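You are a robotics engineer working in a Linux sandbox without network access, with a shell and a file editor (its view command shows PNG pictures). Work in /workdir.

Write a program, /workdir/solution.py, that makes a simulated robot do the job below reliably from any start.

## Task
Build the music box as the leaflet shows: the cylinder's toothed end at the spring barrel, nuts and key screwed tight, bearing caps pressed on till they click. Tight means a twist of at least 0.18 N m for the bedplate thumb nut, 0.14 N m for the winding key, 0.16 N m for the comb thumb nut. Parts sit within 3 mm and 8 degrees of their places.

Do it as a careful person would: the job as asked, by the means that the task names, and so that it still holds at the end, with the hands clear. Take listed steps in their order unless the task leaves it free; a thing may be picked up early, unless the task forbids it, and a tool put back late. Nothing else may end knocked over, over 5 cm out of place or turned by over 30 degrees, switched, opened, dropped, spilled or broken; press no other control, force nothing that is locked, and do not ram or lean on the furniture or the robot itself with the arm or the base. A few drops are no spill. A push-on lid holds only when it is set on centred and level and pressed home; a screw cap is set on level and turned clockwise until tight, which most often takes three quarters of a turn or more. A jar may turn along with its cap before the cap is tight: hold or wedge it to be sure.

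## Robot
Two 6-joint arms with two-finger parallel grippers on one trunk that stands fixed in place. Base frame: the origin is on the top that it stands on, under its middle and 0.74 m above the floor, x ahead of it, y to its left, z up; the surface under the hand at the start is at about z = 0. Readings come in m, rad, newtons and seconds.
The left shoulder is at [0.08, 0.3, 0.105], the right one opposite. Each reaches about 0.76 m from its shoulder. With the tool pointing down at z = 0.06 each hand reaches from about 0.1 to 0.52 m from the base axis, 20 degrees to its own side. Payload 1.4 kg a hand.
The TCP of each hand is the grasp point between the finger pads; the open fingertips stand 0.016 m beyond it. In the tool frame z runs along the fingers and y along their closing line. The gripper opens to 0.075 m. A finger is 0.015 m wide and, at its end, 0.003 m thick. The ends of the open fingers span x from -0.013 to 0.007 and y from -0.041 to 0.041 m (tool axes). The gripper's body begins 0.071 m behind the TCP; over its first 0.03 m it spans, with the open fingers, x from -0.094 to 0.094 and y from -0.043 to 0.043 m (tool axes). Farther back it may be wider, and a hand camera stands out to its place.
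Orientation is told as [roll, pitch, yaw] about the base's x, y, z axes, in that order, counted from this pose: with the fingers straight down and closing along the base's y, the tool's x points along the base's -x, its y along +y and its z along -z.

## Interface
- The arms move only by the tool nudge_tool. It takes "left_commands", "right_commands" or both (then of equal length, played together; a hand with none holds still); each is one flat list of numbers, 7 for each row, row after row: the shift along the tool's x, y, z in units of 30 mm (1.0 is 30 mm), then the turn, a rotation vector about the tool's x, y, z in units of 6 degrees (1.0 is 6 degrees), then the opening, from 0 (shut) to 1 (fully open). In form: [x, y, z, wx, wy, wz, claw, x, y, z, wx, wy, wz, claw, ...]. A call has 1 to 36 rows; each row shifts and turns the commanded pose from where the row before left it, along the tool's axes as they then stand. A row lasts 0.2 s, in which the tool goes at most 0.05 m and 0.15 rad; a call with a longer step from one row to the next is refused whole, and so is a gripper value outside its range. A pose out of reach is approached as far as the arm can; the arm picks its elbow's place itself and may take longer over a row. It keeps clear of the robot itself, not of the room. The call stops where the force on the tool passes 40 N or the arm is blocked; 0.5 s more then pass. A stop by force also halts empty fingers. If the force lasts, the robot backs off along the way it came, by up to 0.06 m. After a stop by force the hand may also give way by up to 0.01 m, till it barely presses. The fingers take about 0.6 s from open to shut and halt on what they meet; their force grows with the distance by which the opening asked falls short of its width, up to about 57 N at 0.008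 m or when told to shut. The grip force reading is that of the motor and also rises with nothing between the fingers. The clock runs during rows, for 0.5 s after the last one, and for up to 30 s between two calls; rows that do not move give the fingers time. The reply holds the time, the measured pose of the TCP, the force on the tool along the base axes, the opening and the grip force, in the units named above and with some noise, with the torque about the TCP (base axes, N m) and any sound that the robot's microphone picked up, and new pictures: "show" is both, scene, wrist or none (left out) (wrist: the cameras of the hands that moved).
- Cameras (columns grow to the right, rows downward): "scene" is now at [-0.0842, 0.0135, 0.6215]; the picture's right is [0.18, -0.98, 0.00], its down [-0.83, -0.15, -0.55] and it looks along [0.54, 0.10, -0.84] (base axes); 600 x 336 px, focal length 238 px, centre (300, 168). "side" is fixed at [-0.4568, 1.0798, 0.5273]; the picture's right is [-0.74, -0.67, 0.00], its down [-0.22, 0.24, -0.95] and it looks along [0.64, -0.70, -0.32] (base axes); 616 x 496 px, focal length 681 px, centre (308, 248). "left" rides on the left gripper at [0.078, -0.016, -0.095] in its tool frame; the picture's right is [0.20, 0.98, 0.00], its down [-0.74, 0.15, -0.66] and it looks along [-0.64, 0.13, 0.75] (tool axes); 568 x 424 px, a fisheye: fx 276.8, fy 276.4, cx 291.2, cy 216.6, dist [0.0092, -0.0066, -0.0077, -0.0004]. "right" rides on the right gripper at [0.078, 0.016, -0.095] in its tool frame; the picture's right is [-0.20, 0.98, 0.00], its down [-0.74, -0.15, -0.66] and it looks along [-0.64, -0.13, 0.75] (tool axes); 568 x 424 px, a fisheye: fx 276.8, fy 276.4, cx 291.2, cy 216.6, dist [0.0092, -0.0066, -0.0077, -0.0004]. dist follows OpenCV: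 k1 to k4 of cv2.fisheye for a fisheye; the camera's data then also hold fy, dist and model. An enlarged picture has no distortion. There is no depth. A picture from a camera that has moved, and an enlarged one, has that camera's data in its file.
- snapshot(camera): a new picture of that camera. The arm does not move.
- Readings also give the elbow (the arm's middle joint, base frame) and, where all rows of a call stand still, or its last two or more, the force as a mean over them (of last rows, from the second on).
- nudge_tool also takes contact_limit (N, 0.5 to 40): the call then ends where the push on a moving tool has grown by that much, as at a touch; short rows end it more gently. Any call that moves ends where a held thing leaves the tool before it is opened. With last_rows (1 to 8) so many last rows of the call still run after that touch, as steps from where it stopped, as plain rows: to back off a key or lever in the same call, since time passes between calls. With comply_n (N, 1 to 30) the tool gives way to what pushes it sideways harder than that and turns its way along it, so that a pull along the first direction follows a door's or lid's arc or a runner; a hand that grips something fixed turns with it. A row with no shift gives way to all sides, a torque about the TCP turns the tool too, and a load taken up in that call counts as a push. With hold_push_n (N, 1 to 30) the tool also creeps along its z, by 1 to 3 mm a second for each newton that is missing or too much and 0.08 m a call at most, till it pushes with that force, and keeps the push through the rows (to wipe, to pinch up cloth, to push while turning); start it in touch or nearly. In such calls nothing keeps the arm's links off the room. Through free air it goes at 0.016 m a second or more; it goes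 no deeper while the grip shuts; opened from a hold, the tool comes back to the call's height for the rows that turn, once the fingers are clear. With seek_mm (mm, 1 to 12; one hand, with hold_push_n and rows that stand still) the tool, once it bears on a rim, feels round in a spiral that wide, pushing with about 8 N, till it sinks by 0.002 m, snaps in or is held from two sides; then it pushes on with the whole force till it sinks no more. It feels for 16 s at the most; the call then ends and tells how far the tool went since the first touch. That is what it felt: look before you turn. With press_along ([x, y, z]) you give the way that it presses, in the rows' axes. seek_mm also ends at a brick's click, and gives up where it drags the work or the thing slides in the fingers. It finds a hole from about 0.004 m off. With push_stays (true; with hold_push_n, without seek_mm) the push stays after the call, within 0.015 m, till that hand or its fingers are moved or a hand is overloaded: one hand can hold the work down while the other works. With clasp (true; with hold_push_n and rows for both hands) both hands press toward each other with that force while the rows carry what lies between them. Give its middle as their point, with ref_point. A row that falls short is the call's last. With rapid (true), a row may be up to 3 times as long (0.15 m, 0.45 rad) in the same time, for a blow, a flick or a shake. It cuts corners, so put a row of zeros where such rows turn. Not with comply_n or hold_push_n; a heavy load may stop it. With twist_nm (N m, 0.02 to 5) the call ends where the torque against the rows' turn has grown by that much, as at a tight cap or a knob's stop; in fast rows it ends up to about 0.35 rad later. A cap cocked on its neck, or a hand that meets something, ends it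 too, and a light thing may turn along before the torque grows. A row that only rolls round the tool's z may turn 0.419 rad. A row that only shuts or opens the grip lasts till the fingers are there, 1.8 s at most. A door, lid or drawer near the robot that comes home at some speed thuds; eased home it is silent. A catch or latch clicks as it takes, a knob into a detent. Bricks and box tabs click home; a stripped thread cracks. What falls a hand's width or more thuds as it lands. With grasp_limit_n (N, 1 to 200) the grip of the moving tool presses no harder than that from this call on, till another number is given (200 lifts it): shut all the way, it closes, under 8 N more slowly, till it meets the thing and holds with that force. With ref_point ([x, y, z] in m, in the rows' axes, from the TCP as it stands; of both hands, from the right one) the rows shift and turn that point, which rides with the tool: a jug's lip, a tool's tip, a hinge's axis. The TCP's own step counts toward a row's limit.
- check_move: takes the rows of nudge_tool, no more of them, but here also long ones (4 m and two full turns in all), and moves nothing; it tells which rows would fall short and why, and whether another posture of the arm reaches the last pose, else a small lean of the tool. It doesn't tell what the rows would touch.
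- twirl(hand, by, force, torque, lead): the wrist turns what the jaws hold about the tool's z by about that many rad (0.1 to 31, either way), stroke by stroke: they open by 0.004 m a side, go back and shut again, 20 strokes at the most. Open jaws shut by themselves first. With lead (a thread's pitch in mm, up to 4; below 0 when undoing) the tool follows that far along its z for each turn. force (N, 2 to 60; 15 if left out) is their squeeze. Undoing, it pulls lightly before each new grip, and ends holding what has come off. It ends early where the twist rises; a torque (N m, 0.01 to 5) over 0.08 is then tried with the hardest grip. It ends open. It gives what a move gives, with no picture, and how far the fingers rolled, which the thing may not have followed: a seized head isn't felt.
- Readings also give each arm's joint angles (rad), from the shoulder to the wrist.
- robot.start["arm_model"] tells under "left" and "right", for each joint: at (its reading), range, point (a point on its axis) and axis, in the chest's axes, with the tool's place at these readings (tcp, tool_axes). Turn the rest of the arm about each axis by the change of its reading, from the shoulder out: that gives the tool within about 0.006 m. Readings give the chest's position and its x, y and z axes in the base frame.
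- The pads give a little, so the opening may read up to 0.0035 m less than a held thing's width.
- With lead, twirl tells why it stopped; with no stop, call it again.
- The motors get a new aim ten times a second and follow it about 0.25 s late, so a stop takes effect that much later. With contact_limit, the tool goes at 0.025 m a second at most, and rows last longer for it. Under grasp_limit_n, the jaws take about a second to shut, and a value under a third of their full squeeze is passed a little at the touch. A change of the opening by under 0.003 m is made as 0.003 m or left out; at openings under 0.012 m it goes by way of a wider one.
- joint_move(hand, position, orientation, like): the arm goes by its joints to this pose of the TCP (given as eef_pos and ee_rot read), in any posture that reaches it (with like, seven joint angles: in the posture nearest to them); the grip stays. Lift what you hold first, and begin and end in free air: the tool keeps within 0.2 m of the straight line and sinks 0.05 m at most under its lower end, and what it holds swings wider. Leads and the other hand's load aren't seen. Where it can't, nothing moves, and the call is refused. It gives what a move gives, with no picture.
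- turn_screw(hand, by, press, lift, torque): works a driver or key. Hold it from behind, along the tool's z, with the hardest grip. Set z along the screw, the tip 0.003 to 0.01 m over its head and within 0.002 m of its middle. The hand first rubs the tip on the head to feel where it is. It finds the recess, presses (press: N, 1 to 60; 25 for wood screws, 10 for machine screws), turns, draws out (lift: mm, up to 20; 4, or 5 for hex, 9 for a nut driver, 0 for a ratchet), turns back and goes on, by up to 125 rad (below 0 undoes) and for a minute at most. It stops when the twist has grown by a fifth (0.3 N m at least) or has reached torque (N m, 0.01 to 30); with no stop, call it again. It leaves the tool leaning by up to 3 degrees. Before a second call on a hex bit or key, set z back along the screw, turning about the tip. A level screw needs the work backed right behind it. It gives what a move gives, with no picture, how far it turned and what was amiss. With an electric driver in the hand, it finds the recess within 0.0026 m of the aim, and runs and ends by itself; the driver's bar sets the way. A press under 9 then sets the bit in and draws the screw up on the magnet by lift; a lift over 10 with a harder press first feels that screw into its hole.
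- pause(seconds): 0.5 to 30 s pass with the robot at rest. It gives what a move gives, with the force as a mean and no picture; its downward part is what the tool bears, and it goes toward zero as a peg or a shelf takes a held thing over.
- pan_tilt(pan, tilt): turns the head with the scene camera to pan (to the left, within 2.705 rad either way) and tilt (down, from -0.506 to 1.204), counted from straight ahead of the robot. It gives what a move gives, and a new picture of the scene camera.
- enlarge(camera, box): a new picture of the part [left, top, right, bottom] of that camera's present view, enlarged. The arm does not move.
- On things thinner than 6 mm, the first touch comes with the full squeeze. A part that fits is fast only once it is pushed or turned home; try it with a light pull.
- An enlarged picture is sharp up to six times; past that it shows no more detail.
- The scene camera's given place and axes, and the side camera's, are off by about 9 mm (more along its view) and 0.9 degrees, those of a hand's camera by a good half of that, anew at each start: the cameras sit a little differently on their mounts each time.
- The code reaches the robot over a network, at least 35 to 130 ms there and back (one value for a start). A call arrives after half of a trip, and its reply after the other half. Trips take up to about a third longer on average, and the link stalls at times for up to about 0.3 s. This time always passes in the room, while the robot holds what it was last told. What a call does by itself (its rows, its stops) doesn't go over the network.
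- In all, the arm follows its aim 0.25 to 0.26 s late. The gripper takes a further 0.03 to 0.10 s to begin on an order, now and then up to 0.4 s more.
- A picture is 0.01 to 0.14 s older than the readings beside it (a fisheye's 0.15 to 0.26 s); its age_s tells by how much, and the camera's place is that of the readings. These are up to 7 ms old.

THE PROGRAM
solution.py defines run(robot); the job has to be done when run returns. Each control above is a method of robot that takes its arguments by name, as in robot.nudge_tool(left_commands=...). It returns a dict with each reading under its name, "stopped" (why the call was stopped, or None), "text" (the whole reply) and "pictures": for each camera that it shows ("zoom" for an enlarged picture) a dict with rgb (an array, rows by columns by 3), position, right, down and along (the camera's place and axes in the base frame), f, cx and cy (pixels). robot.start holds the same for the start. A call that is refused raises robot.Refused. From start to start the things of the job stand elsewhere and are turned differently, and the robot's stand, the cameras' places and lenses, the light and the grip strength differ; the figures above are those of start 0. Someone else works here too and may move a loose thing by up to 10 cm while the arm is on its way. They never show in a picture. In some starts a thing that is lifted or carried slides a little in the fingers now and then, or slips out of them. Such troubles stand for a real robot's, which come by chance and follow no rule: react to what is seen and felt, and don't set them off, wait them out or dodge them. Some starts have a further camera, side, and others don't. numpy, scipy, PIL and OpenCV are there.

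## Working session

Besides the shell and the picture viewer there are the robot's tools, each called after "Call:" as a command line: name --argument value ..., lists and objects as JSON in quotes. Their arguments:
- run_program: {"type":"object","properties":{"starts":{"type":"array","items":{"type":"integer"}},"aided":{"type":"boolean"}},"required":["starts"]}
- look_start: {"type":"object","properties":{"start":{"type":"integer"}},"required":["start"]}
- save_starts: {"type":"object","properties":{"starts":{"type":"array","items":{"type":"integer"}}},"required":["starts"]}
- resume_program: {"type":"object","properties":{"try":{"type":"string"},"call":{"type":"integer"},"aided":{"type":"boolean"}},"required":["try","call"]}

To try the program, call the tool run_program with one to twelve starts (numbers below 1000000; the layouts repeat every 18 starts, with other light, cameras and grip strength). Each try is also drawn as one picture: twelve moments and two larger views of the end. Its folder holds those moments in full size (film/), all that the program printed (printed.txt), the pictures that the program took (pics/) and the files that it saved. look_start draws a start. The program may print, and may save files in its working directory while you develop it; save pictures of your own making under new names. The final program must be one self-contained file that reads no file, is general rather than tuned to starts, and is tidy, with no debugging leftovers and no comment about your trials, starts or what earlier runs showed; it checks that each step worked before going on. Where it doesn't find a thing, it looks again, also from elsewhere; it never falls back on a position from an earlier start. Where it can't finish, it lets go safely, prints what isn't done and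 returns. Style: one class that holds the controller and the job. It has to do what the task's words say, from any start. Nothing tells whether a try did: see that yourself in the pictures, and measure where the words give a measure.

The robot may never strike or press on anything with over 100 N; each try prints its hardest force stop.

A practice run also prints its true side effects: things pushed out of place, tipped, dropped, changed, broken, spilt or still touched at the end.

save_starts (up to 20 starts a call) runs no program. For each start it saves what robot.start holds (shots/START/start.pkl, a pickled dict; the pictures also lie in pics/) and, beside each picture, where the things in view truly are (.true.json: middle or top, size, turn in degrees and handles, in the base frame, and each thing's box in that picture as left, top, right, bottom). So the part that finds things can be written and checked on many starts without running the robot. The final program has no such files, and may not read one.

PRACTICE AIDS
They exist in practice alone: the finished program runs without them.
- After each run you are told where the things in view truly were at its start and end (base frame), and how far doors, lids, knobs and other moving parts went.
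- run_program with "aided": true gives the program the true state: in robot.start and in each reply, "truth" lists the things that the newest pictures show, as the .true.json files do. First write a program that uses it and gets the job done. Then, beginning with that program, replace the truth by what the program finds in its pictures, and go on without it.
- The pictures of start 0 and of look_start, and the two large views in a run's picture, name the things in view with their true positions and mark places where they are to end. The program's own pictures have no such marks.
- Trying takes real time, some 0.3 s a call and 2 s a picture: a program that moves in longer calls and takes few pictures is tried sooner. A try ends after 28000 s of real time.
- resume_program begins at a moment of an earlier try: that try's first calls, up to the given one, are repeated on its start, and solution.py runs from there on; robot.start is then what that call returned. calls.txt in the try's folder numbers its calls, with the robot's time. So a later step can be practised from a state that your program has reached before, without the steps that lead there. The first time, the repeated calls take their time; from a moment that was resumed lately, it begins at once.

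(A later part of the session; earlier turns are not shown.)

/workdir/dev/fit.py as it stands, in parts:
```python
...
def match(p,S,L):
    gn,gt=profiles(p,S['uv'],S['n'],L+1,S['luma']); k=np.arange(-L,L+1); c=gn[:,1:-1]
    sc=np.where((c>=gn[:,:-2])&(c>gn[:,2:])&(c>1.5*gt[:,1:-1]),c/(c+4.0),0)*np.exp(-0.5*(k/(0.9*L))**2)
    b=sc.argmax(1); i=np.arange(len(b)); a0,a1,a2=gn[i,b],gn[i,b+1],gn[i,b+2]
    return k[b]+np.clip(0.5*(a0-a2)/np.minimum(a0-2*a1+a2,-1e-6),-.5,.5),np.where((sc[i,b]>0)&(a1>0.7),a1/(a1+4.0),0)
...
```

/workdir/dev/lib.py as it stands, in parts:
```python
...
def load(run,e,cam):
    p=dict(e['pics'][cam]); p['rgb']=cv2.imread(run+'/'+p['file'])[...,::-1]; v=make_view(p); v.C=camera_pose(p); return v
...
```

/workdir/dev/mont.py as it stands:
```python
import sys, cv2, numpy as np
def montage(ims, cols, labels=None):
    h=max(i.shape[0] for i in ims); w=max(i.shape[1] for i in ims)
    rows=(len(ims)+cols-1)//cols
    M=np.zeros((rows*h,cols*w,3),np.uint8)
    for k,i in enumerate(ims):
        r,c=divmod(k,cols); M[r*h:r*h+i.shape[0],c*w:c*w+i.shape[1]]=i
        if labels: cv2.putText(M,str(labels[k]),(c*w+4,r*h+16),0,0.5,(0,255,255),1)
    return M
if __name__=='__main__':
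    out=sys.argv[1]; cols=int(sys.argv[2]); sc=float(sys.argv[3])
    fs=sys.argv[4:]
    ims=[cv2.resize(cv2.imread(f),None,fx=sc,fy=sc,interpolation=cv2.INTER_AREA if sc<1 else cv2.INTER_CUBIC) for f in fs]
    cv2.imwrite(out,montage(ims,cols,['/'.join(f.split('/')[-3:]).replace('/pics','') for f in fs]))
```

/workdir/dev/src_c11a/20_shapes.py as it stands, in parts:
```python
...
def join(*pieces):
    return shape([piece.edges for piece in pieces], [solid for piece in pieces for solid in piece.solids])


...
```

```bash
cd /workdir; python3 - <<'E'
import pickle,numpy as np
np.set_printoptions(precision=3,suppress=True,linewidth=200)
L={e['n']:e for e in pickle.load(open('/workdir/runs/046_start541/log.pkl','rb'))}
for n in range(761,804):
    e=L[n]
    if 'right_eef_pos' in e: G=e['tool']['right']; print(n,e['rows'],'R' if 'rapid' in e['kw'] else ' ','%.0f'%e['clock'],G[:3,3],'yaw %.2f'%np.angle(complex(G[1,1],-G[0,1])),*[np.array(e[h+k]) for h in ('right',) for k in ('_wrist_force','_grip_width','_joint angles')], e['stopped'] or '')
    if 'things' in e and e['name']=='enlarge': M=e['things'][('key',7)][1]; print('      key yaw %.2f'%np.arctan2(M[1,0],M[0,0]),M[:3,3])
E
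python3 -W ignore dev/two.py 046_start541:772,782,792,802 2>&1 | tail -3; sed -n 1,12p dev/two.py
```

```text
      key yaw 1.30 [ 0.406 -0.019  0.061]
762 6   1310 [ 0.405 -0.021  0.111] yaw 1.30 [6.8 6.1 2.9] 0.0297 [ 0.693  0.639  0.     1.016  1.274  1.443 -0.632] 
      key yaw 1.31 [ 0.406 -0.019  0.061]
764 2   1312 [ 0.404 -0.023  0.093] yaw 1.31 [4.9 5.3 2.2] 0.0297 [ 0.693  0.627  0.     1.11   1.199  1.442 -0.644] 
765 1   1313 [ 0.406 -0.021  0.093] yaw 1.32 [4.5 4.5 2.3] 0.0297 [ 0.693  0.627  0.     1.112  1.187  1.442 -0.648] 
766 1   1314 [ 0.405 -0.022  0.09 ] yaw 1.33 [5.7 5.4 1. ] 0.0297 [ 0.693  0.625  0.     1.122  1.182  1.438 -0.656] 
767 2   1315 [ 0.405 -0.022  0.089] yaw 1.33 [6.1 5.5 1.4] 0.0127 [ 0.693  0.618  0.     1.138  1.169  1.438 -0.658] 
768 7 R 1317 [ 0.404 -0.017  0.089] yaw -0.60 [-5.3 -5.2  0. ] 0.0127 [0.691 0.688 0.    1.023 1.36  1.812 1.257] 
769 2   1319 [ 0.403 -0.017  0.089] yaw -0.61 [-1.8  0.1 -0.2] 0.0277 [0.691 0.688 0.    1.023 1.361 1.81  1.264] 
770 2   1320 [ 0.407 -0.015  0.113] yaw -0.61 [-3.6 -4.2 -1.8] 0.0277 [0.696 0.707 0.    0.897 1.452 1.815 1.257] 
771 11 R 1323 [ 0.409 -0.02   0.111] yaw 2.08 [-7.1 -5.9 -2.8] 0.0277 [ 0.696  0.717  0.     0.885  1.485  1.342 -1.424] 
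      key yaw -0.63 [ 0.406 -0.019  0.061]
773 2   1325 [ 0.407 -0.022  0.087] yaw 2.08 [8.1 5.8 1.8] 0.0277 [ 0.698  0.7    0.     1.007  1.393  1.34  -1.417] 
774 2   1326 [ 0.41  -0.019  0.096] yaw 2.08 [ 0.8 -0.4 -3. ] 0.0277 [ 0.698  0.696  0.     0.977  1.4    1.339 -1.415] 
775 2   1327 [ 0.408 -0.021  0.094] yaw 2.08 [6.1 4.9 2.1] 0.0277 [ 0.698  0.693  0.     0.991  1.405  1.339 -1.424] 
776 2   1328 [ 0.407 -0.022  0.092] yaw 2.12 [6.3 4.  1.9] 0.0277 [ 0.698  0.693  0.     0.997  1.41   1.337 -1.466] 
777 2   1329 [ 0.408 -0.021  0.092] yaw 2.13 [8.4 5.9 3.1] 0.0127 [ 0.698  0.693  0.     0.997  1.407  1.339 -1.473] 
778 8 R 1331 [ 0.404 -0.018  0.091] yaw -0.57 [-5.6 -6.2  0.8] 0.0126 [0.703 0.681 0.    1.023 1.354 1.826 1.223] 
779 2   1333 [ 0.404 -0.018  0.092] yaw -0.60 [0.4 1.1 0.3] 0.0276 [0.702 0.679 0.    1.023 1.361 1.827 1.251] 
780 3   1334 [ 0.405 -0.015  0.111] yaw -0.58 [-6.1 -6.6 -4.1] 0.0276 [0.705 0.693 0.    0.929 1.429 1.817 1.227] 
781 11 R 1337 [ 0.406 -0.02   0.108] yaw 2.09 [-5.9 -3.9 -3.2] 0.0276 [ 0.698  0.714  0.     0.904  1.48   1.34  -1.429] 
      key yaw 2.91 [ 0.406 -0.019  0.06 ]
783 27   1344 [ 0.405 -0.016  0.093] yaw -0.21 [-5.5 -5.5 -1.5] 0.0279 [0.695 0.646 0.    1.077 1.243 1.777 0.857] 
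784 3   1345 [ 0.4   -0.02   0.086] yaw -0.20 [-0.5  1.9  2.8] 0.0277 [0.695 0.646 0.    1.103 1.244 1.777 0.846] 
785 2   1346 [ 0.401 -0.02   0.087] yaw -0.20 [-8.2 -4.8 -2.1] 0.0277 [0.695 0.653 0.    1.089 1.253 1.777 0.841] 
786 2   1347 [ 0.401 -0.019  0.087] yaw -0.21 [-5.8 -4.8 -2.2] 0.0276 [0.695 0.653 0.    1.089 1.253 1.777 0.859] 
787 2   1348 [ 0.402 -0.018  0.088] yaw -0.22 [-4.7 -3.9 -0.3] 0.0129 [0.695 0.653 0.    1.087 1.246 1.777 0.864] 
788 3 R 1350 [ 0.403 -0.016  0.088] yaw -0.58 [-6.5 -5.   0.2] 0.0129 [0.695 0.691 0.    1.023 1.36  1.813 1.237] 
789 2   1352 [ 0.403 -0.016  0.088] yaw -0.61 [-0.6 -0.6 -0.3] 0.0279 [0.695 0.691 0.    1.023 1.363 1.813 1.265] 
790 2   1353 [ 0.405 -0.015  0.111] yaw -0.59 [-7.3 -6.1 -2.7] 0.0279 [0.693 0.702 0.    0.915 1.442 1.819 1.239] 
791 11 R 1356 [ 0.407 -0.021  0.109] yaw 2.08 [-7.6 -6.2 -4.4] 0.0279 [ 0.698  0.714  0.     0.899  1.484  1.346 -1.421] 
      key yaw 2.88 [ 0.406 -0.018  0.06 ]
793 27   1362 [ 0.405 -0.02   0.104] yaw -0.24 [-5.4 -6.3  4. ] 0.0279 [0.698 0.637 0.    1.047 1.285 1.798 0.887] 
794 3   1364 [ 0.405 -0.02   0.103] yaw -0.25 [ 3.1  0.6 15.3] 0.0277 [0.698 0.632 0.    1.059 1.276 1.794 0.897] 
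795 2   1365 [ 0.405 -0.019  0.103] yaw -0.24 [ 1.1  0.7 16.5] 0.0276 [0.698 0.621 0.    1.079 1.257 1.789 0.883] 
796 2   1366 [ 0.404 -0.019  0.103] yaw -0.23 [ 0.9 -0.6 17.1] 0.0276 [0.696 0.616 0.    1.087 1.248 1.782 0.867] 
797 2   1367 [ 0.406 -0.013  0.103] yaw -0.21 [ 0.4 -0.8 15.9] 0.0 [0.696 0.614 0.    1.091 1.22  1.763 0.86 ] 
798 3 R 1368 [ 0.407 -0.013  0.105] yaw -0.59 [-5.3 -5.8  6.8] 0.0 [0.696 0.658 0.    1.011 1.349 1.813 1.243] 
799 2   1369 [ 0.412 -0.009  0.103] yaw -0.63 [-2.4 -2.4  6.8] 0.0279 [0.7   0.672 0.    0.997 1.34  1.815 1.286] 
800 3   1371 [ 0.412 -0.009  0.104] yaw -0.60 [-5.8 -6.9 -2.8] 0.0279 [0.702 0.71  0.    0.932 1.393 1.815 1.253] 
801 12 R 1374 [ 0.396 -0.024  0.103] yaw 2.08 [-7.6 -8.1 -1.6] 0.0279 [ 0.709  0.73   0.     0.897  1.524  1.335 -1.412] 
      key yaw 2.58 [ 0.406 -0.018  0.059]
803 4   1376 [ 0.393 -0.021  0.104] yaw 2.08 [ 2.5  3.1 -0.1] 0.0279 [ 0.698  0.726  0.     0.895  1.524  1.316 -1.414] 
"""two.py RUN:n,n RUN:n .. [-r] : show.py over several runs, one grid"""
import sys,os,subprocess,cv2,numpy as np,glob,pickle
from mont import montage
ims=[]; S=os.environ.get('S','400')
for a in sys.argv[1:]:
    if ':' not in a: continue
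    r,ns=a.split(':'); r=r if '_' in r else os.path.basename(sorted(glob.glob('/workdir/runs/*_start%s'%r))[-1])
    log={e['n']:e for e in pickle.load(open('/workdir/runs/%s/log.pkl'%r,'rb'))}
    ns=[str(max(j for j in log if j<=int(n) and log[j]['pics'])) for n in ns.split(',')]
    subprocess.run(['python3','-W','ignore','/workdir/dev/show.py',r,*ns]+['-r']*('-r' in sys.argv),env=dict(os.environ,S=S,C='1'))
    im=cv2.imread('/workdir/dev/m1.png'); ims+=np.split(im,len(ns))
cv2.imwrite('/workdir/dev/m1.png',montage(ims,int(os.environ.get('C',4))))
```

```bash
cd /workdir; python3 - <<'E'
import glob,re
for r in sorted(glob.glob('runs/04[246]*')):
    L=open(r+'/trace.txt').read().split('\n'); on=False; out=[]; st=[]
    for l in L:
        if 'CHECKPOINT' in l: on='key' in l; sc=False
        if on and 'sits' in l: sc=True
        if on and sc:
            m=re.search(r'see \w key#7 ([\d.]+) .*\[(.*)\]',l)
            if m: out.append('%d'%float(m[2].split()[-1]))
            m=re.search(r'settle \d+ calls (\S+)',l)
            if m and float(m[1])>1.5: out.append('S'+m[1])
    print(r[5:],' '.join(out[:24]))
E
awk -F'[][]' '$2>=921 && $2<=945' runs/046_start545/trace.txt | cut -c1-200
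```

```text
042_start216 2 -26 -34 -30 -19 4 -3
042_start217 
042_start219 
042_start220 2 -30 -30 -46 -37 -1 -13
042_start221 
042_start222 -1 -23 -25 -29 -31 -8 -27
042_start224 
042_start226 
042_start228 5 -30 -31 -27 2 -10 25
042_start230 -3 -1 9 -24 -17 -5 30
044_start313 -98 72 -22 -19 -23 -28 2
044_start322 -1 -31 -33 -18 -31 -2 0
046_start541 14 -24 343 Sinf 327 Sinf S6.6 27 S7.6 -30 150 7 -133 -8 40 184 -50 256 -22 50 76 0 0 0
046_start542 1 -19 -34 -31 -30 -1 -5
046_start543 1 -55 -33 -33 -37 35 -16
046_start545 0 -23 -39 -26 -57 -10 0
046_start547 1 -13 -6 -23 -30 -21 55
046_start548 -2 -1 -33 -35 -17 -10 -4
046_start549 1 -23 -27 -28 -31 23 84
046_start550 -5 -21 -41 -42 -23 -11 57
046_start551 0 -22 -29 -39 -24 -8 70
046_start553 0 -35 -47 -35 -21 -7 33
046_start555 1 -29 -35 -27 -26 -28 -8
046_start557 -2 -7 -30 -23 -22 -11 -6
[921]   see l base#0 0.88 n185 s0.9 [ 0.3  1.  -0.1  1.2 -0.7  2.1]
[921]   see l bedplate#1 1.00 n36 s0.5 [-0.1  0.  -0.   0.1  0.4 -0. ]
[921]   see l large bell#14 0.81 n182 s0.7 [-0.5  0.4  0.4  0.1 -5.5  0.2]
[921] sits True [-0.42 -0.46  0.29] [ 0. -5.]
[921] DONE 13 large bell
[921] CHECKPOINT before 14 middle bell clock 1393.3 real 2502
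[921] ADVANCE middle bell clock 1393
[921] plan middle bell#15 [29. -3.  1.] 0.0s left lean 20 -> [0.46 0.33 0.07];
[923]   see l middle bell#15 0.94 n182 s0.6 [-0.7 -0.   0.  -3.7 -1.2 -0.5]
[925]   see l middle bell#15 0.92 n179 s0.6 [ 0.3 -0.1  0.5 -1.9 -0.4  0.3]
[925]   settle 0 calls 0.9 [-0.2  0.2  4.7]
[927]   settle 1 calls 0.4 [-0.6 -0.3  0.6]
[929] TEXT stops so far: 1, the hardest at 40 N
[929] TEXT stopped in row 1 (left hand): the force on the tool passed its limit at 40 N (the readings are from after the stop); the commanded pose is now the measured one
[930] TEXT stops so far: 1, the hardest at 40 N
[931] TEXT stops so far: 1, the hardest at 40 N
[932] TEXT stops so far: 1, the hardest at 40 N
[932] FAILED [('take', 2205), ('take', 1722)]
[932] took False 0.0295 [-1.  -0.4 -2.4]
[932] ADVANCE middle bell clock 1407
[932] plan middle bell#15 [29. -3.  1.] 0.0s left lean 20 -> [0.46 0.33 0.07];
[933] TEXT stops so far: 1, the hardest at 40 N
[934]   MISS left middle bell#15 share 0.24 n 91
[940]   see l middle bell#15 0.93 n91 s0.4 [-0.6  0.   0.7 -2.7 -0.1  0. ]
[940] FOUND left middle bell#15 0.66 [29.24 -3.51  1.3 ] up [-0. -0.  1.]
[940] FAILED [('take', 2205), ('take', 1704)]
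[940] took False 0.0295 [-1.9  6.4 -2. ]
[940] ADVANCE middle bell clock 1410
[940] plan middle bell#15 [29. -4.  1.] 0.0s left lean 20 -> [0.46 0.33 0.07];
[941] TEXT stops so far: 1, the hardest at 40 N
[942]   see l middle bell#15 0.94 n179 s0.6 [-1.  -0.2 -0.  -3.8  1.5 -0.4]
[943] TEXT stops so far: 1, the hardest at 40 N
[944]   see l middle bell#15 0.90 n179 s1.3 [ 1.1  0.7  0.5 -6.5 -0.8  1.3]
[945] TEXT stops so far: 1, the hardest at 40 N
[945]   settle 1 calls 0.7 [-2.1  1.1 -0.5]
```

```bash
cd /workdir; cat > dev/calls.py <<'E'
"""calls.py RUN hand a b : readings per call"""
import pickle,numpy as np,sys
np.set_printoptions(precision=3,suppress=True,linewidth=200)
L={e['n']:e for e in pickle.load(open('/workdir/runs/%s/log.pkl'%sys.argv[1],'rb'))}; h=sys.argv[2]
for n in range(int(sys.argv[3]),int(sys.argv[4])+1):
    e=L[n]
    if h+'_eef_pos' in e: G=e['tool'][h]; print(n,e['name'][:5],e['rows'],'%.1f'%e['clock'],G[:3,3],'z',G[:3,2].round(2),*[np.array(e[h+k]) for k in ('_wrist_force','_grip_width','_joint angles')], (e['stopped'] or '')[:40])
E
python3 dev/calls.py 046_start545 left 924 932; python3 -W ignore dev/two.py 046_start545:924,925,932,934 2>&1 | tail -3; awk -F'[][]' '$2>=617 && $2<=660' runs/046_start548/trace.txt | cut -c1-260 | grep -v "  see"; python3 dev/calls.py 046_start548 left 618 627
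```

```text
924 nudge 6 1399.5 [ 0.282 -0.02   0.065] z [ 0.21 -0.28 -0.94] [1.  0.4 1.7] 0.0298 [ 0.934  0.353  0.     1.66   0.829  1.553 -0.023] 
926 nudge 3 1400.8 [ 0.288 -0.029  0.041] z [ 0.22 -0.28 -0.93] [ 0.5 -0.6  2.7] 0.0298 [ 0.935  0.408  0.     1.681  0.747  1.55  -0.024] 
927 nudge 1 1401.6 [ 0.288 -0.029  0.039] z [ 0.22 -0.28 -0.93] [ 0.7 -0.3  1.7] 0.0298 [ 0.935  0.408  0.     1.689  0.735  1.55  -0.028] 
928 nudge 2 1402.6 [ 0.287 -0.028  0.03 ] z [ 0.21 -0.27 -0.94] [-0.2  1.6  1.9] 0.0298 [ 0.935  0.431  0.     1.689  0.735  1.55  -0.035] 
929 nudge 2 1403.4 [ 0.288 -0.029  0.032] z [ 0.21 -0.27 -0.94] [0.4 1.2 0.6] 0.0265 [ 0.934  0.424  0.     1.686  0.733  1.553 -0.035] stopped in row 1 (left hand): the force 
930 joint 0 1404.2 [ 0.288 -0.029  0.032] z [ 0.21 -0.27 -0.94] [-0.1 -0.1 -0.4] 0.0265 [ 0.934  0.424  0.     1.686  0.733  1.553 -0.033] 
931 nudge 2 1405.1 [ 0.288 -0.029  0.032] z [ 0.21 -0.27 -0.94] [ 0.4 -0.9  0.6] 0.0295 [ 0.934  0.424  0.     1.686  0.733  1.553 -0.033] 
932 nudge 7 1407.1 [ 0.281 -0.019  0.059] z [ 0.21 -0.27 -0.94] [-1.  -0.4 -2.4] 0.0295 [ 0.932  0.353  0.     1.677  0.815  1.552 -0.035] 
[622]   settle 0 calls 1.0 [ 1.2 -2.9 -1. ]
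[623] TEXT right hand out of reach, approached as far as the arm can: row 1 (row 1: the arm would meet the other arm; short by 0.008 m and 0.017 rad)
[626] FAILED [('take', 2205), ('take', 1713)]
[626] took False 0.038 [1.4 7.  2.1]
[626] ADVANCE governor clock 1005
[626] plan governor#4 [15. 27.  2.] 0.7s right lean 30 -> [0.18 0.14 0.  ]; left lean 0 -> [0.31 0.23 0.03];
[631]   settle 1 calls 0.7 [-0.5 -0.9  3.7]
[632] TEXT right hand out of reach, approached as far as the arm can: row 1 (row 1: the arm would meet the other arm; short by 0.008 m and 0.017 rad)
[635] FAILED [('take', 2205), ('take', 1713)]
[635] took False 0.038 [ 1.2  3.3 -0.4]
[635] ADVANCE governor clock 1015
[635] plan governor#4 [15. 27.  2.] 0.8s right lean 40 -> [0.31 0.23 0.03];
[640]   settle 1 calls 0.6 [-1.8  0.9  2.1]
[641] TEXT right hand out of reach, approached as far as the arm can: row 2 (row 2: the arm would meet the other arm; short by 0.012 m and 0.0 rad)
[644] FAILED [('take', 2205), ('take', 1713)]
[644] took False 0.038 [0.9 6.2 0. ]
[644] ADVANCE governor clock 1027
[644] plan governor#4 [15. 27.  2.] 0.8s right lean 48 -> [0.31 0.23 0.03];
[648]   settle 0 calls 1.0 [ 0.9 -2.   4.8]
[651] TEXT right hand out of reach, approached as far as the arm can: row 1 (row 1: the arm would meet the other arm; short by 0.005 m and 0.035 rad)
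[652]   settle 3 calls 3.0 [3.6 0.9 2.7]
[653] TEXT right hand out of reach, approached as far as the arm can: row 2 (row 2: the arm would meet the robot's body; short by 0.006 m and 0.017 rad)
[657] took True 0.0212 [-0.7 -0.9 -3.8]
618 joint 0 991.5 [0.169 0.581 0.152] z [ 0.07  0.2  -0.98] [-0.6 -4.9 -2.6] 0.0365 [-1.21   0.089  0.     1.616  1.243  1.588  0.026] 
619 nudge 32 998.5 [0.168 0.582 0.152] z [ 0.07  0.2  -0.98] [-0.3 -4.8 -2.3] 0.0365 [-1.211  0.091  0.     1.614  1.241  1.588  0.026] 
621 nudge 6 1000.5 [0.168 0.583 0.152] z [ 0.07  0.2  -0.98] [-1.2 -3.6 -2.7] 0.0365 [-1.211  0.091  0.     1.613  1.241  1.588  0.026] 
623 nudge 3 1001.4 [0.168 0.583 0.153] z [ 0.07  0.2  -0.98] [-0.7 -3.4 -3.4] 0.0365 [-1.211  0.091  0.     1.613  1.241  1.588  0.026] 
624 joint 0 1002.2 [0.168 0.583 0.153] z [ 0.07  0.2  -0.98] [-0.9 -4.8 -2.9] 0.0365 [-1.211  0.091  0.     1.613  1.241  1.588  0.026] 
625 nudge 2 1003.2 [0.168 0.583 0.153] z [ 0.07  0.2  -0.98] [-0.5 -3.9 -2. ] 0.0365 [-1.211  0.091  0.     1.613  1.241  1.588  0.026] 
626 nudge 7 1005.2 [0.167 0.583 0.153] z [ 0.07  0.2  -0.98] [-0.2 -4.8 -2. ] 0.0365 [-1.213  0.091  0.     1.611  1.241  1.588  0.026] 
627 nudge 5 1007.5 [0.167 0.584 0.153] z [ 0.07  0.2  -0.98] [-0.9 -3.8 -2.3] 0.0365 [-1.213  0.091  0.     1.611  1.241  1.588  0.026] 
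```

View /workdir/dev/m1.png

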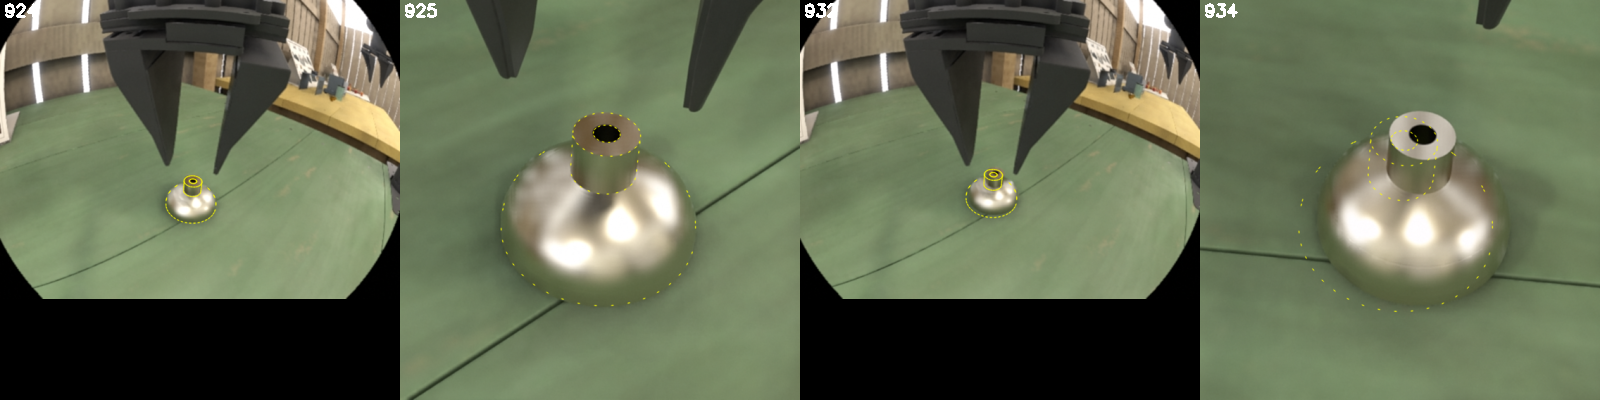

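```bash
cd /workdir; cat > dev/dips.py <<'E'
import pickle,numpy as np,sys,glob,re
out=[]
for d in sorted(glob.glob('/workdir/runs/%s*'%sys.argv[1])):
    L={e['n']:e for e in pickle.load(open(d+'/log.pkl','rb'))}; last=None
    for l in open(d+'/trace.txt'):
        m=re.match(r'\[(\d+)\] plan ([\w ]+)#\d+ .*?s (\w+) lean',l)
        if m: kind,h=m[2],m[3]; S=[]
        m=re.match(r'\[(\d+)\] +settle \d+ calls (\S+) \[(.*)\]',l)
        if m and 'S' in dir(): S.append((int(m[1]),np.array(m[3].split(),float)))
        if 'took' in l and len(S)>=2:
            n,miss=S[1]; a,b=L[n].get('tool')[h],L[n+1]['tool'][h]
            out.append((kind,(b-a)[2,3]*1e3+miss[2]+5,miss[2],np.hypot(*((b-a)[:2,3]*1e3+miss[:2])),d[-3:],n,np.hypot(a[0,3]-.06,a[1,3]-(.3 if h=='left' else -.3))))
e=np.array([o[1] for o in out]); print(len(e),'pct',np.percentile(e,[0,1,5,25,50,75,95,99,100]).round(1))
for o in sorted(out,key=lambda o:o[1])[:14]+sorted(out,key=lambda o:o[1])[-6:]: print('%s err %.1f hover miss %.1f lat %.1f %s@%d r %.2f'%o)
E
python3 dev/dips.py 046
```

```text
223 pct [-4.2 -3.3 -1.9 -0.6  0.3  1.4  3.9  7.7  8.2]
bedplate nut err -4.2 hover miss 1.0 lat 1.3 555@297 r 0.40
comb nut err -4.0 hover miss -0.4 lat 1.6 542@489 r 0.47
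middle bell err -3.3 hover miss 0.6 lat 1.6 545@927 r 0.40
small bell err -3.2 hover miss -0.3 lat 0.2 557@989 r 0.44
bedplate nut err -3.0 hover miss -0.3 lat 1.7 545@231 r 0.39
comb nut err -2.6 hover miss 2.1 lat 2.6 557@519 r 0.51
comb nut err -2.5 hover miss -1.5 lat 0.6 555@486 r 0.52
comb nut err -2.4 hover miss 0.4 lat 3.0 551@594 r 0.48
small bell err -2.2 hover miss 0.4 lat 2.3 545@994 r 0.20
governor err -2.2 hover miss -1.0 lat 1.0 550@660 r 0.20
comb nut err -2.0 hover miss -0.1 lat 1.2 547@533 r 0.42
comb nut err -1.9 hover miss 2.0 lat 4.3 543@576 r 0.42
bedplate nut err -1.8 hover miss -0.6 lat 1.9 551@189 r 0.27
governor err -1.8 hover miss -1.0 lat 3.7 553@700 r 0.16
bedplate err 5.8 hover miss 0.3 lat 2.8 555@148 r 0.60
fan err 6.5 hover miss 3.7 lat 2.5 545@714 r 0.56
cylinder err 7.7 hover miss 0.4 lat 1.0 542@336 r 0.57
governor err 7.7 hover miss 2.7 lat 3.7 548@652 r 0.57
cylinder err 8.0 hover miss 0.9 lat 4.6 543@444 r 0.54
large bell err 8.2 hover miss 2.7 lat 1.1 547@843 r 0.57
```

```bash
cd /workdir; cat dev/fake.py; grep -n "def key_shape" -A14 src/35_models.py; grep -n "def bell_shape" -A12 src/35_models.py; for s in 557 550; do awk -F'[][]' -v s=$s '(s==557 && $2>=691 && $2<=820) || (s==550 && $2>=141 && $2<=165)' runs/046_start$s/trace.txt | grep -v "  see" | cut -c1-160 | head -30; done
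```

```text
"""kinematic stand-in: fake.py [-r seed] [-v] N.. runs the job's planning and routes with perfect sensing"""
exec(open('/workdir/dev/t_plan.py').read().split("if __name__=='__main__':\n  for n")[0])
import traceback
class Fake(MusicBoxBuilder):
    def init(s): s.ev=[]; s.w={h:FULL_OPENING for h in SIDE}; s.path=0.0; s.tall=[]; s.reading=dict(s.reading,clock=0)
    def call(s,name,**k): return {}
    def play(s,*a,**k): return True
    def resync(s,arm): s.synced=arm
    def width(s,arm): return arm.grip.width if arm.held else s.w[arm.name]
    def grip(s,arm,width,look=False,**k):
        arm.opening=float(np.clip(width/FULL_OPENING,0,1)); s.w[arm.name]=width or s.want-0.0015
    def take(s,thing,c):
        s.want=c.grip.width; s.ev.append('%s%.0f'%(c.arm.name[0],lean(c.goal@c.grip.pose))); c.slew and s.ev.append('Slew'); return super().take(thing,c)
    def drive(s,arm,route,pace=1.0,look=False,free=True,**k):
        if not (len(route) and np.isfinite(route).all()): return False
        if s.going:
            W=s.world(); R=[s.clearances(arm,s.tool(arm,q),W).min() for q in route]; c=comfort(arm.name,np.array(route)).min()
            if min(R)<min(0.002,R[0],R[-1])-0.001: s.ev.append('HIT%.0f'%(min(R)*1e3))
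            if c<-0.03: s.ev.append('SELF%.2f'%c)
            if arm.held: s.tall+= [s.tool(arm,q)[2,3] for q in route]
        s.path+=np.abs(np.diff([arm.q,*route],axis=0)).max(1).sum(); arm.q=np.array(route[-1]); return True
    going=False
    def travel(s,arm,goal,*a,**k):
        s.going=True; r=super().travel(arm,goal,*a,**k); s.going=False
        if not r: s.ev.append('NOTRAVEL'+('H' if arm.held else '')); s.bad=(arm,arm.q.copy(),goal)
        if not r and STOP: raise KeyboardInterrupt
        return r
    def route(s,arm,end):
        t=time.time(); r=super().route(arm,end); t=time.time()-t; s.rt+=t
        if t>3 or not r: s.ev.append('T%.0f%s'%(t,'' if r else 'X'))
        return r
    rt=0
    def settle(s,arm,goal,*a,**k):
        end=s.joints_for(arm,goal)
        if joint_room(end)<-0.02 or np.abs(end-arm.q).max()>0.4: return np.inf
        arm.q=end; return 0.0
    def study(s,*a): return True
    def see_held(s,*a): return True
    def sight(s,*a): return True
    def sits(s,*a): return True
    def find(s,things): return not any(t.state=='lost' for t in things)
    def lower(s,arm,step,v):
        q=s.joints_for(arm,shifted(s.seat_pose(step,v),Z*step.stop)@inv(s.in_hand(arm)))
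        if joint_room(q)>-0.02: arm.q=q; return True
    def press(s,*a): return True
    def bear(s,*a): return 0.0
    def screw(s,step):
        n=max(len(s.arc(a,step.thing)) for a in s.arms.values()); s.ev.append('/%.1f'%(0.1*n-0.1)); s.put(step.thing,step.seat,0.001,0.01,step.thing.host); return n>=6
    def failed(s,arm,G):
        f=traceback.extract_stack()[-2]; s.ev.append('F:%s'%f.name); return super().failed(arm,G)
STOP=False
def fake(n,seed=None):
    s=setup(n); s.__class__=Fake; s.init(); s.robot.Refused=ZeroDivisionError
    if seed is not None:
        g=np.random.default_rng(seed*100+n)
        for t in s.things[1:]:
            M=s.place_of(t)
            for _ in range(100):
                N=pose(turn(Z*g.uniform(0,7)*(t is not s.bedplate))@M[:3,:3],M[:3,3]+heading(g.uniform(0,7))*g.uniform(0,0.06))
                far=min(np.linalg.norm(N[:2,3]-arm_foot(h)[:2]) for h in SIDE)
                if far<0.6 and all(distance(t.model,N,p.model,p.place)>0.015 for p in s.world([t])): s.put(t,N,0.002,0.02); break
    for a in s.arms.values(): s.drive(a,s.line_to(a,shifted(s.tool(a),0.05*Z-0.04*heading(a.q[0])))); s.park(a)
    return s
def job(s,verbose=False):
    o=[]
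    for st in s.steps:
        s.ev=[]; p=[s.middle(t)[:2].round(2).tolist() for t in s.things if t.kind==st.kind and t.state=='loose']
        try: s.do(st)
        except Stuck as e:
            s.ev.append('STUCK'+str(p)); th=st.thing or s.first(st.kind); st.thing=th; s.put(th,st.seat,0.001,0.01,s.first(st.host))
            for a in s.arms.values(): a.held=None
        w=' '.join(s.ev[:7]+s.ev[7:][-1:])
        if verbose or any(c.isupper() for c in w) or len([e for e in s.ev if e[0] in 'lr'])>2 or any(e[0] in 'lr' and int(e[1:])>32 for e in s.ev[-1:]): o.append('%s: %s'%(st.kind,w))
    s.ev=[]; s.withdraw(); return o+s.ev
if __name__=='__main__':
    A=sys.argv[1:]; seed=None
    if '-r' in A: i=A.index('-r'); seed=int(A[i+1]); del A[i:i+2]
    for n in [int(a) for a in A if a.isdigit()]:
        t=time.time(); s=fake(n,seed); o=job(s,'-v' in A); print(n,'%.0fs (%.0f) path %.0f z %.0f/%.0f'%(time.time()-t,s.rt,s.path,np.mean(s.tall)*1e3,np.max(s.tall)*1e3),'; '.join(o),flush=True)
84:def key_shape(hub=7.08, neck=13.8, crown=24.0, hole=3.3, root=5.3, span=21.0, thick=2.2, under=12.0, top=27.9, edge=1.7,
85-              bevel=0.5, cone=1.55, waist=15.3):
86-    wing = box((root, -thick, under), (span, thick, top), (10, 0, 10), edge)
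87-    edges = lathe((hole, neck), (hole, bevel, 1, 1), (hole + bevel, 0, 1, 0.3), (hub - bevel, 0, 1, 0.5), (hub, bevel, 1, 0.5),
88-                  (hub, neck - bevel, 0.5, 0.5), (hub - cone, neck, 0, 0), (hub, waist, 0.5, 0.5),
89-                  (hub, crown - cone, 1, 1), (hub - cone, crown, 1, 1), (0, crown))
90-    return join(edges, rod(hub, bevel, crown - cone, 10), wing, placed(wing, at(yaw=np.pi)))
91-
92-
93-def bell_shape(radius, lip=2.0, knob=7.0, top=26.0, hole=2.78, root=16.0, wall=1.6):
94-    angles = np.linspace(0, np.arccos(knob / radius), 7)
95-    dome = list(zip(radius * np.cos(angles), lip + (root - lip) * np.sin(angles) / np.sin(angles[-1])))
96-    return join(turned(dome, 2, 0.4), rim(radius, 0, 40, 0.5, 0.4, 0, -1), rod(knob, root, top, 4, 0.6),
97-                lathe((radius, root), (knob, root, 0, 1.5), (knob, top, 2, 2), (hole, top, 1, 1), (hole, 0, 1, 1), (knob, 0, 1, 1), (knob, root)),
98-                lathe((radius - wall, root), (radius - wall, 0, 1, 1), (radius, 0, 0, 1), (radius, lip)))
93:def bell_shape(radius, lip=2.0, knob=7.0, top=26.0, hole=2.78, root=16.0, wall=1.6):
94-    angles = np.linspace(0, np.arccos(knob / radius), 7)
95-    dome = list(zip(radius * np.cos(angles), lip + (root - lip) * np.sin(angles) / np.sin(angles[-1])))
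96-    return join(turned(dome, 2, 0.4), rim(radius, 0, 40, 0.5, 0.4, 0, -1), rod(knob, root, top, 4, 0.6),
97-                lathe((radius, root), (knob, root, 0, 1.5), (knob, top, 2, 2), (hole, top, 1, 1), (hole, 0, 1, 1), (knob, 0, 1, 1), (knob, root)),
98-                lathe((radius - wall, root), (radius - wall, 0, 1, 1), (radius, 0, 0, 1), (radius, lip)))
99-
100-
101-def finger_edges(width):
102-    """The edges of both fingers as the hand's camera sees them, in the tool's frame."""
103-    pieces = []
104-    for side in (1, -1):
105-        outer = [(x, side * (width / 2 + y), z) for x, y, z in ((7, 3.2, 15), (7.14, 7.84, -11.1), (7.37, 24, -50))]
[691] sits True [0.48 0.18 0.15] [-1. -2.]
[691] DONE 11 fan
[691] CHECKPOINT before 12 key clock 1014.2 real 1890
[691] ADVANCE key clock 1014
[691] plan key#7 [ 36. -15.   1.] 0.0s left lean 20 -> [0.3  0.38 0.06];
[693]   MISS left key#7 share 0.21 n 103
[698] FOUND left middle bell#15 0.57 [ 37.23 -17.95   1.3 ] up [-0. -0.  1.]
[698] FAILED [('take', 2205), ('take', 1704)]
[698] took False 0.0288 [-7.3  7.4 -3.1]
[698] ADVANCE key clock 1018
[817] FOUND left key#7 0.56 [ 9.85 45.49  0.69] up [-0.07  1.   -0.  ]
[817] plan key#7 [10. 45.  1.] 0.9s left lean 55 -> [0.3  0.53 0.  ]; left lean 0 -> [0.3  0.38 0.06];
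[141] sits True [-0.96 -0.61  0.14] [-5. -3.]
[141] DONE 0 bedplate
[141] CHECKPOINT before 1 bedplate nut clock 203.1 real 431
[141] ADVANCE bedplate nut clock 203
[141] plan bedplate nut#11 [31. 15.  1.] 0.2s left lean 0 -> [0.29 0.03 0.03];
[145]   MISS left bedplate nut#11 share 0.00 n 81
[153] FAILED [('take', 2205), ('take', 1704)]
[153] took False 0.0419 [0.4 1.4 2.2]
[153] ADVANCE bedplate nut clock 212
[161] FOUND scene bedplate nut#11 0.71 [39.37 20.7   0.9 ] up [-0. -0.  1.]
[161] plan bedplate nut#8 [31. 24.  1.] 0.3s left lean 0 -> [0.29 0.03 0.03];
[165]   settle 0 calls 0.4 [-0.6  0.4  2.2]
```

```bash
cd /workdir; ls runs/046_start557 | grep -v "^p0\|^p1\|state_"; grep -h "SURVEY" runs/046*/trace.txt | cut -c1-150; grep "FOUND\|GONE" runs/046_start557/trace.txt | head -24 | cut -c1-110
```

```text
calls.txt
film
film.png
log.pkl
pics
printed.txt
solution.py
start.pkl
trace.txt
[48] SURVEY lost [] base [ 398.11 -117.92    6.06]
[125] SURVEY lost [] base [396.99 277.93   6.13]
[219] SURVEY lost [] base [394.92 278.85   6.45]
[85] SURVEY lost [] base [396.62 330.11   6.09]
[53] SURVEY lost [] base [395.89 -10.13   6.05]
[102] SURVEY lost [] base [301.32 329.27   6.03]
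[45] SURVEY lost [] base [395.31 -22.22   6.05]
[69] SURVEY lost [] base [344.3  -69.21   6.1 ]
[136] SURVEY lost [] base [393.06 181.94   6.01]
[166] SURVEY lost [] base [396.07  86.64   6.05]
[139] SURVEY lost [] base [395.31 278.42   6.12]
[97] SURVEY lost [] base [296.72 276.49   6.01]
[9] FOUND scene base#0 0.58 [30.44 28.25  5.5 ] up [-0. -0.  1.]
[9] FOUND scene bedplate#1 0.47 [46.88 67.83  2.59] up [-0.  0.  1.]
[24] FOUND scene comb nut#9 0.75 [ 26.06 -16.41   0.9 ] up [-0.  0.  1.]
[24] FOUND scene small bell#16 0.57 [29.86 -6.85  1.3 ] up [ 0. -0.  1.]
[24] FOUND scene comb nut#12 0.72 [19.9  -9.16  0.9 ] up [0. 0. 1.]
[24] FOUND scene governor#4 0.62 [22.33  3.94  2.36] up [ 0. -0.  1.]
[24] FOUND scene middle bell#15 0.66 [ 37.3  -17.48   1.3 ] up [-0.  0.  1.]
[24] FOUND scene fan#6 0.53 [20.88 -4.58  0.7 ] up [-0. -0.  1.]
[24] FOUND scene large bell#14 0.76 [12.21 -3.32  1.3 ] up [0. 0. 1.]
[24] FOUND scene cap#10 0.85 [11.79 73.17  0.72] up [-0. -0.  1.]
[24] FOUND scene bedplate nut#8 0.66 [39.27 47.18  0.9 ] up [-0.  0.  1.]
[24] FOUND scene comb#3 0.80 [ 9.07 14.56  0.61] up [-0. -0.  1.]
[24] FOUND scene cylinder#2 0.56 [39.63  2.56  1.84] up [ 0. -0.  1.]
[42] FOUND left cap#13 0.86 [26.68 65.18  0.72] up [ 0. -0.  1.]
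[42] FOUND left bedplate nut#11 0.70 [30.52 60.1   0.9 ] up [-0.  0.  1.]
[42] FOUND left key#7 0.42 [ 35.64 -15.33   1.37] up [-0.  0.  1.]
[77] FOUND left barrel#5 0.62 [13.36 60.35  1.2 ] up [0. 0. 1.]
[698] FOUND left middle bell#15 0.57 [ 37.23 -17.95   1.3 ] up [-0. -0.  1.]
[817] FOUND left key#7 0.56 [ 9.85 45.49  0.69] up [-0.07  1.   -0.  ]
```

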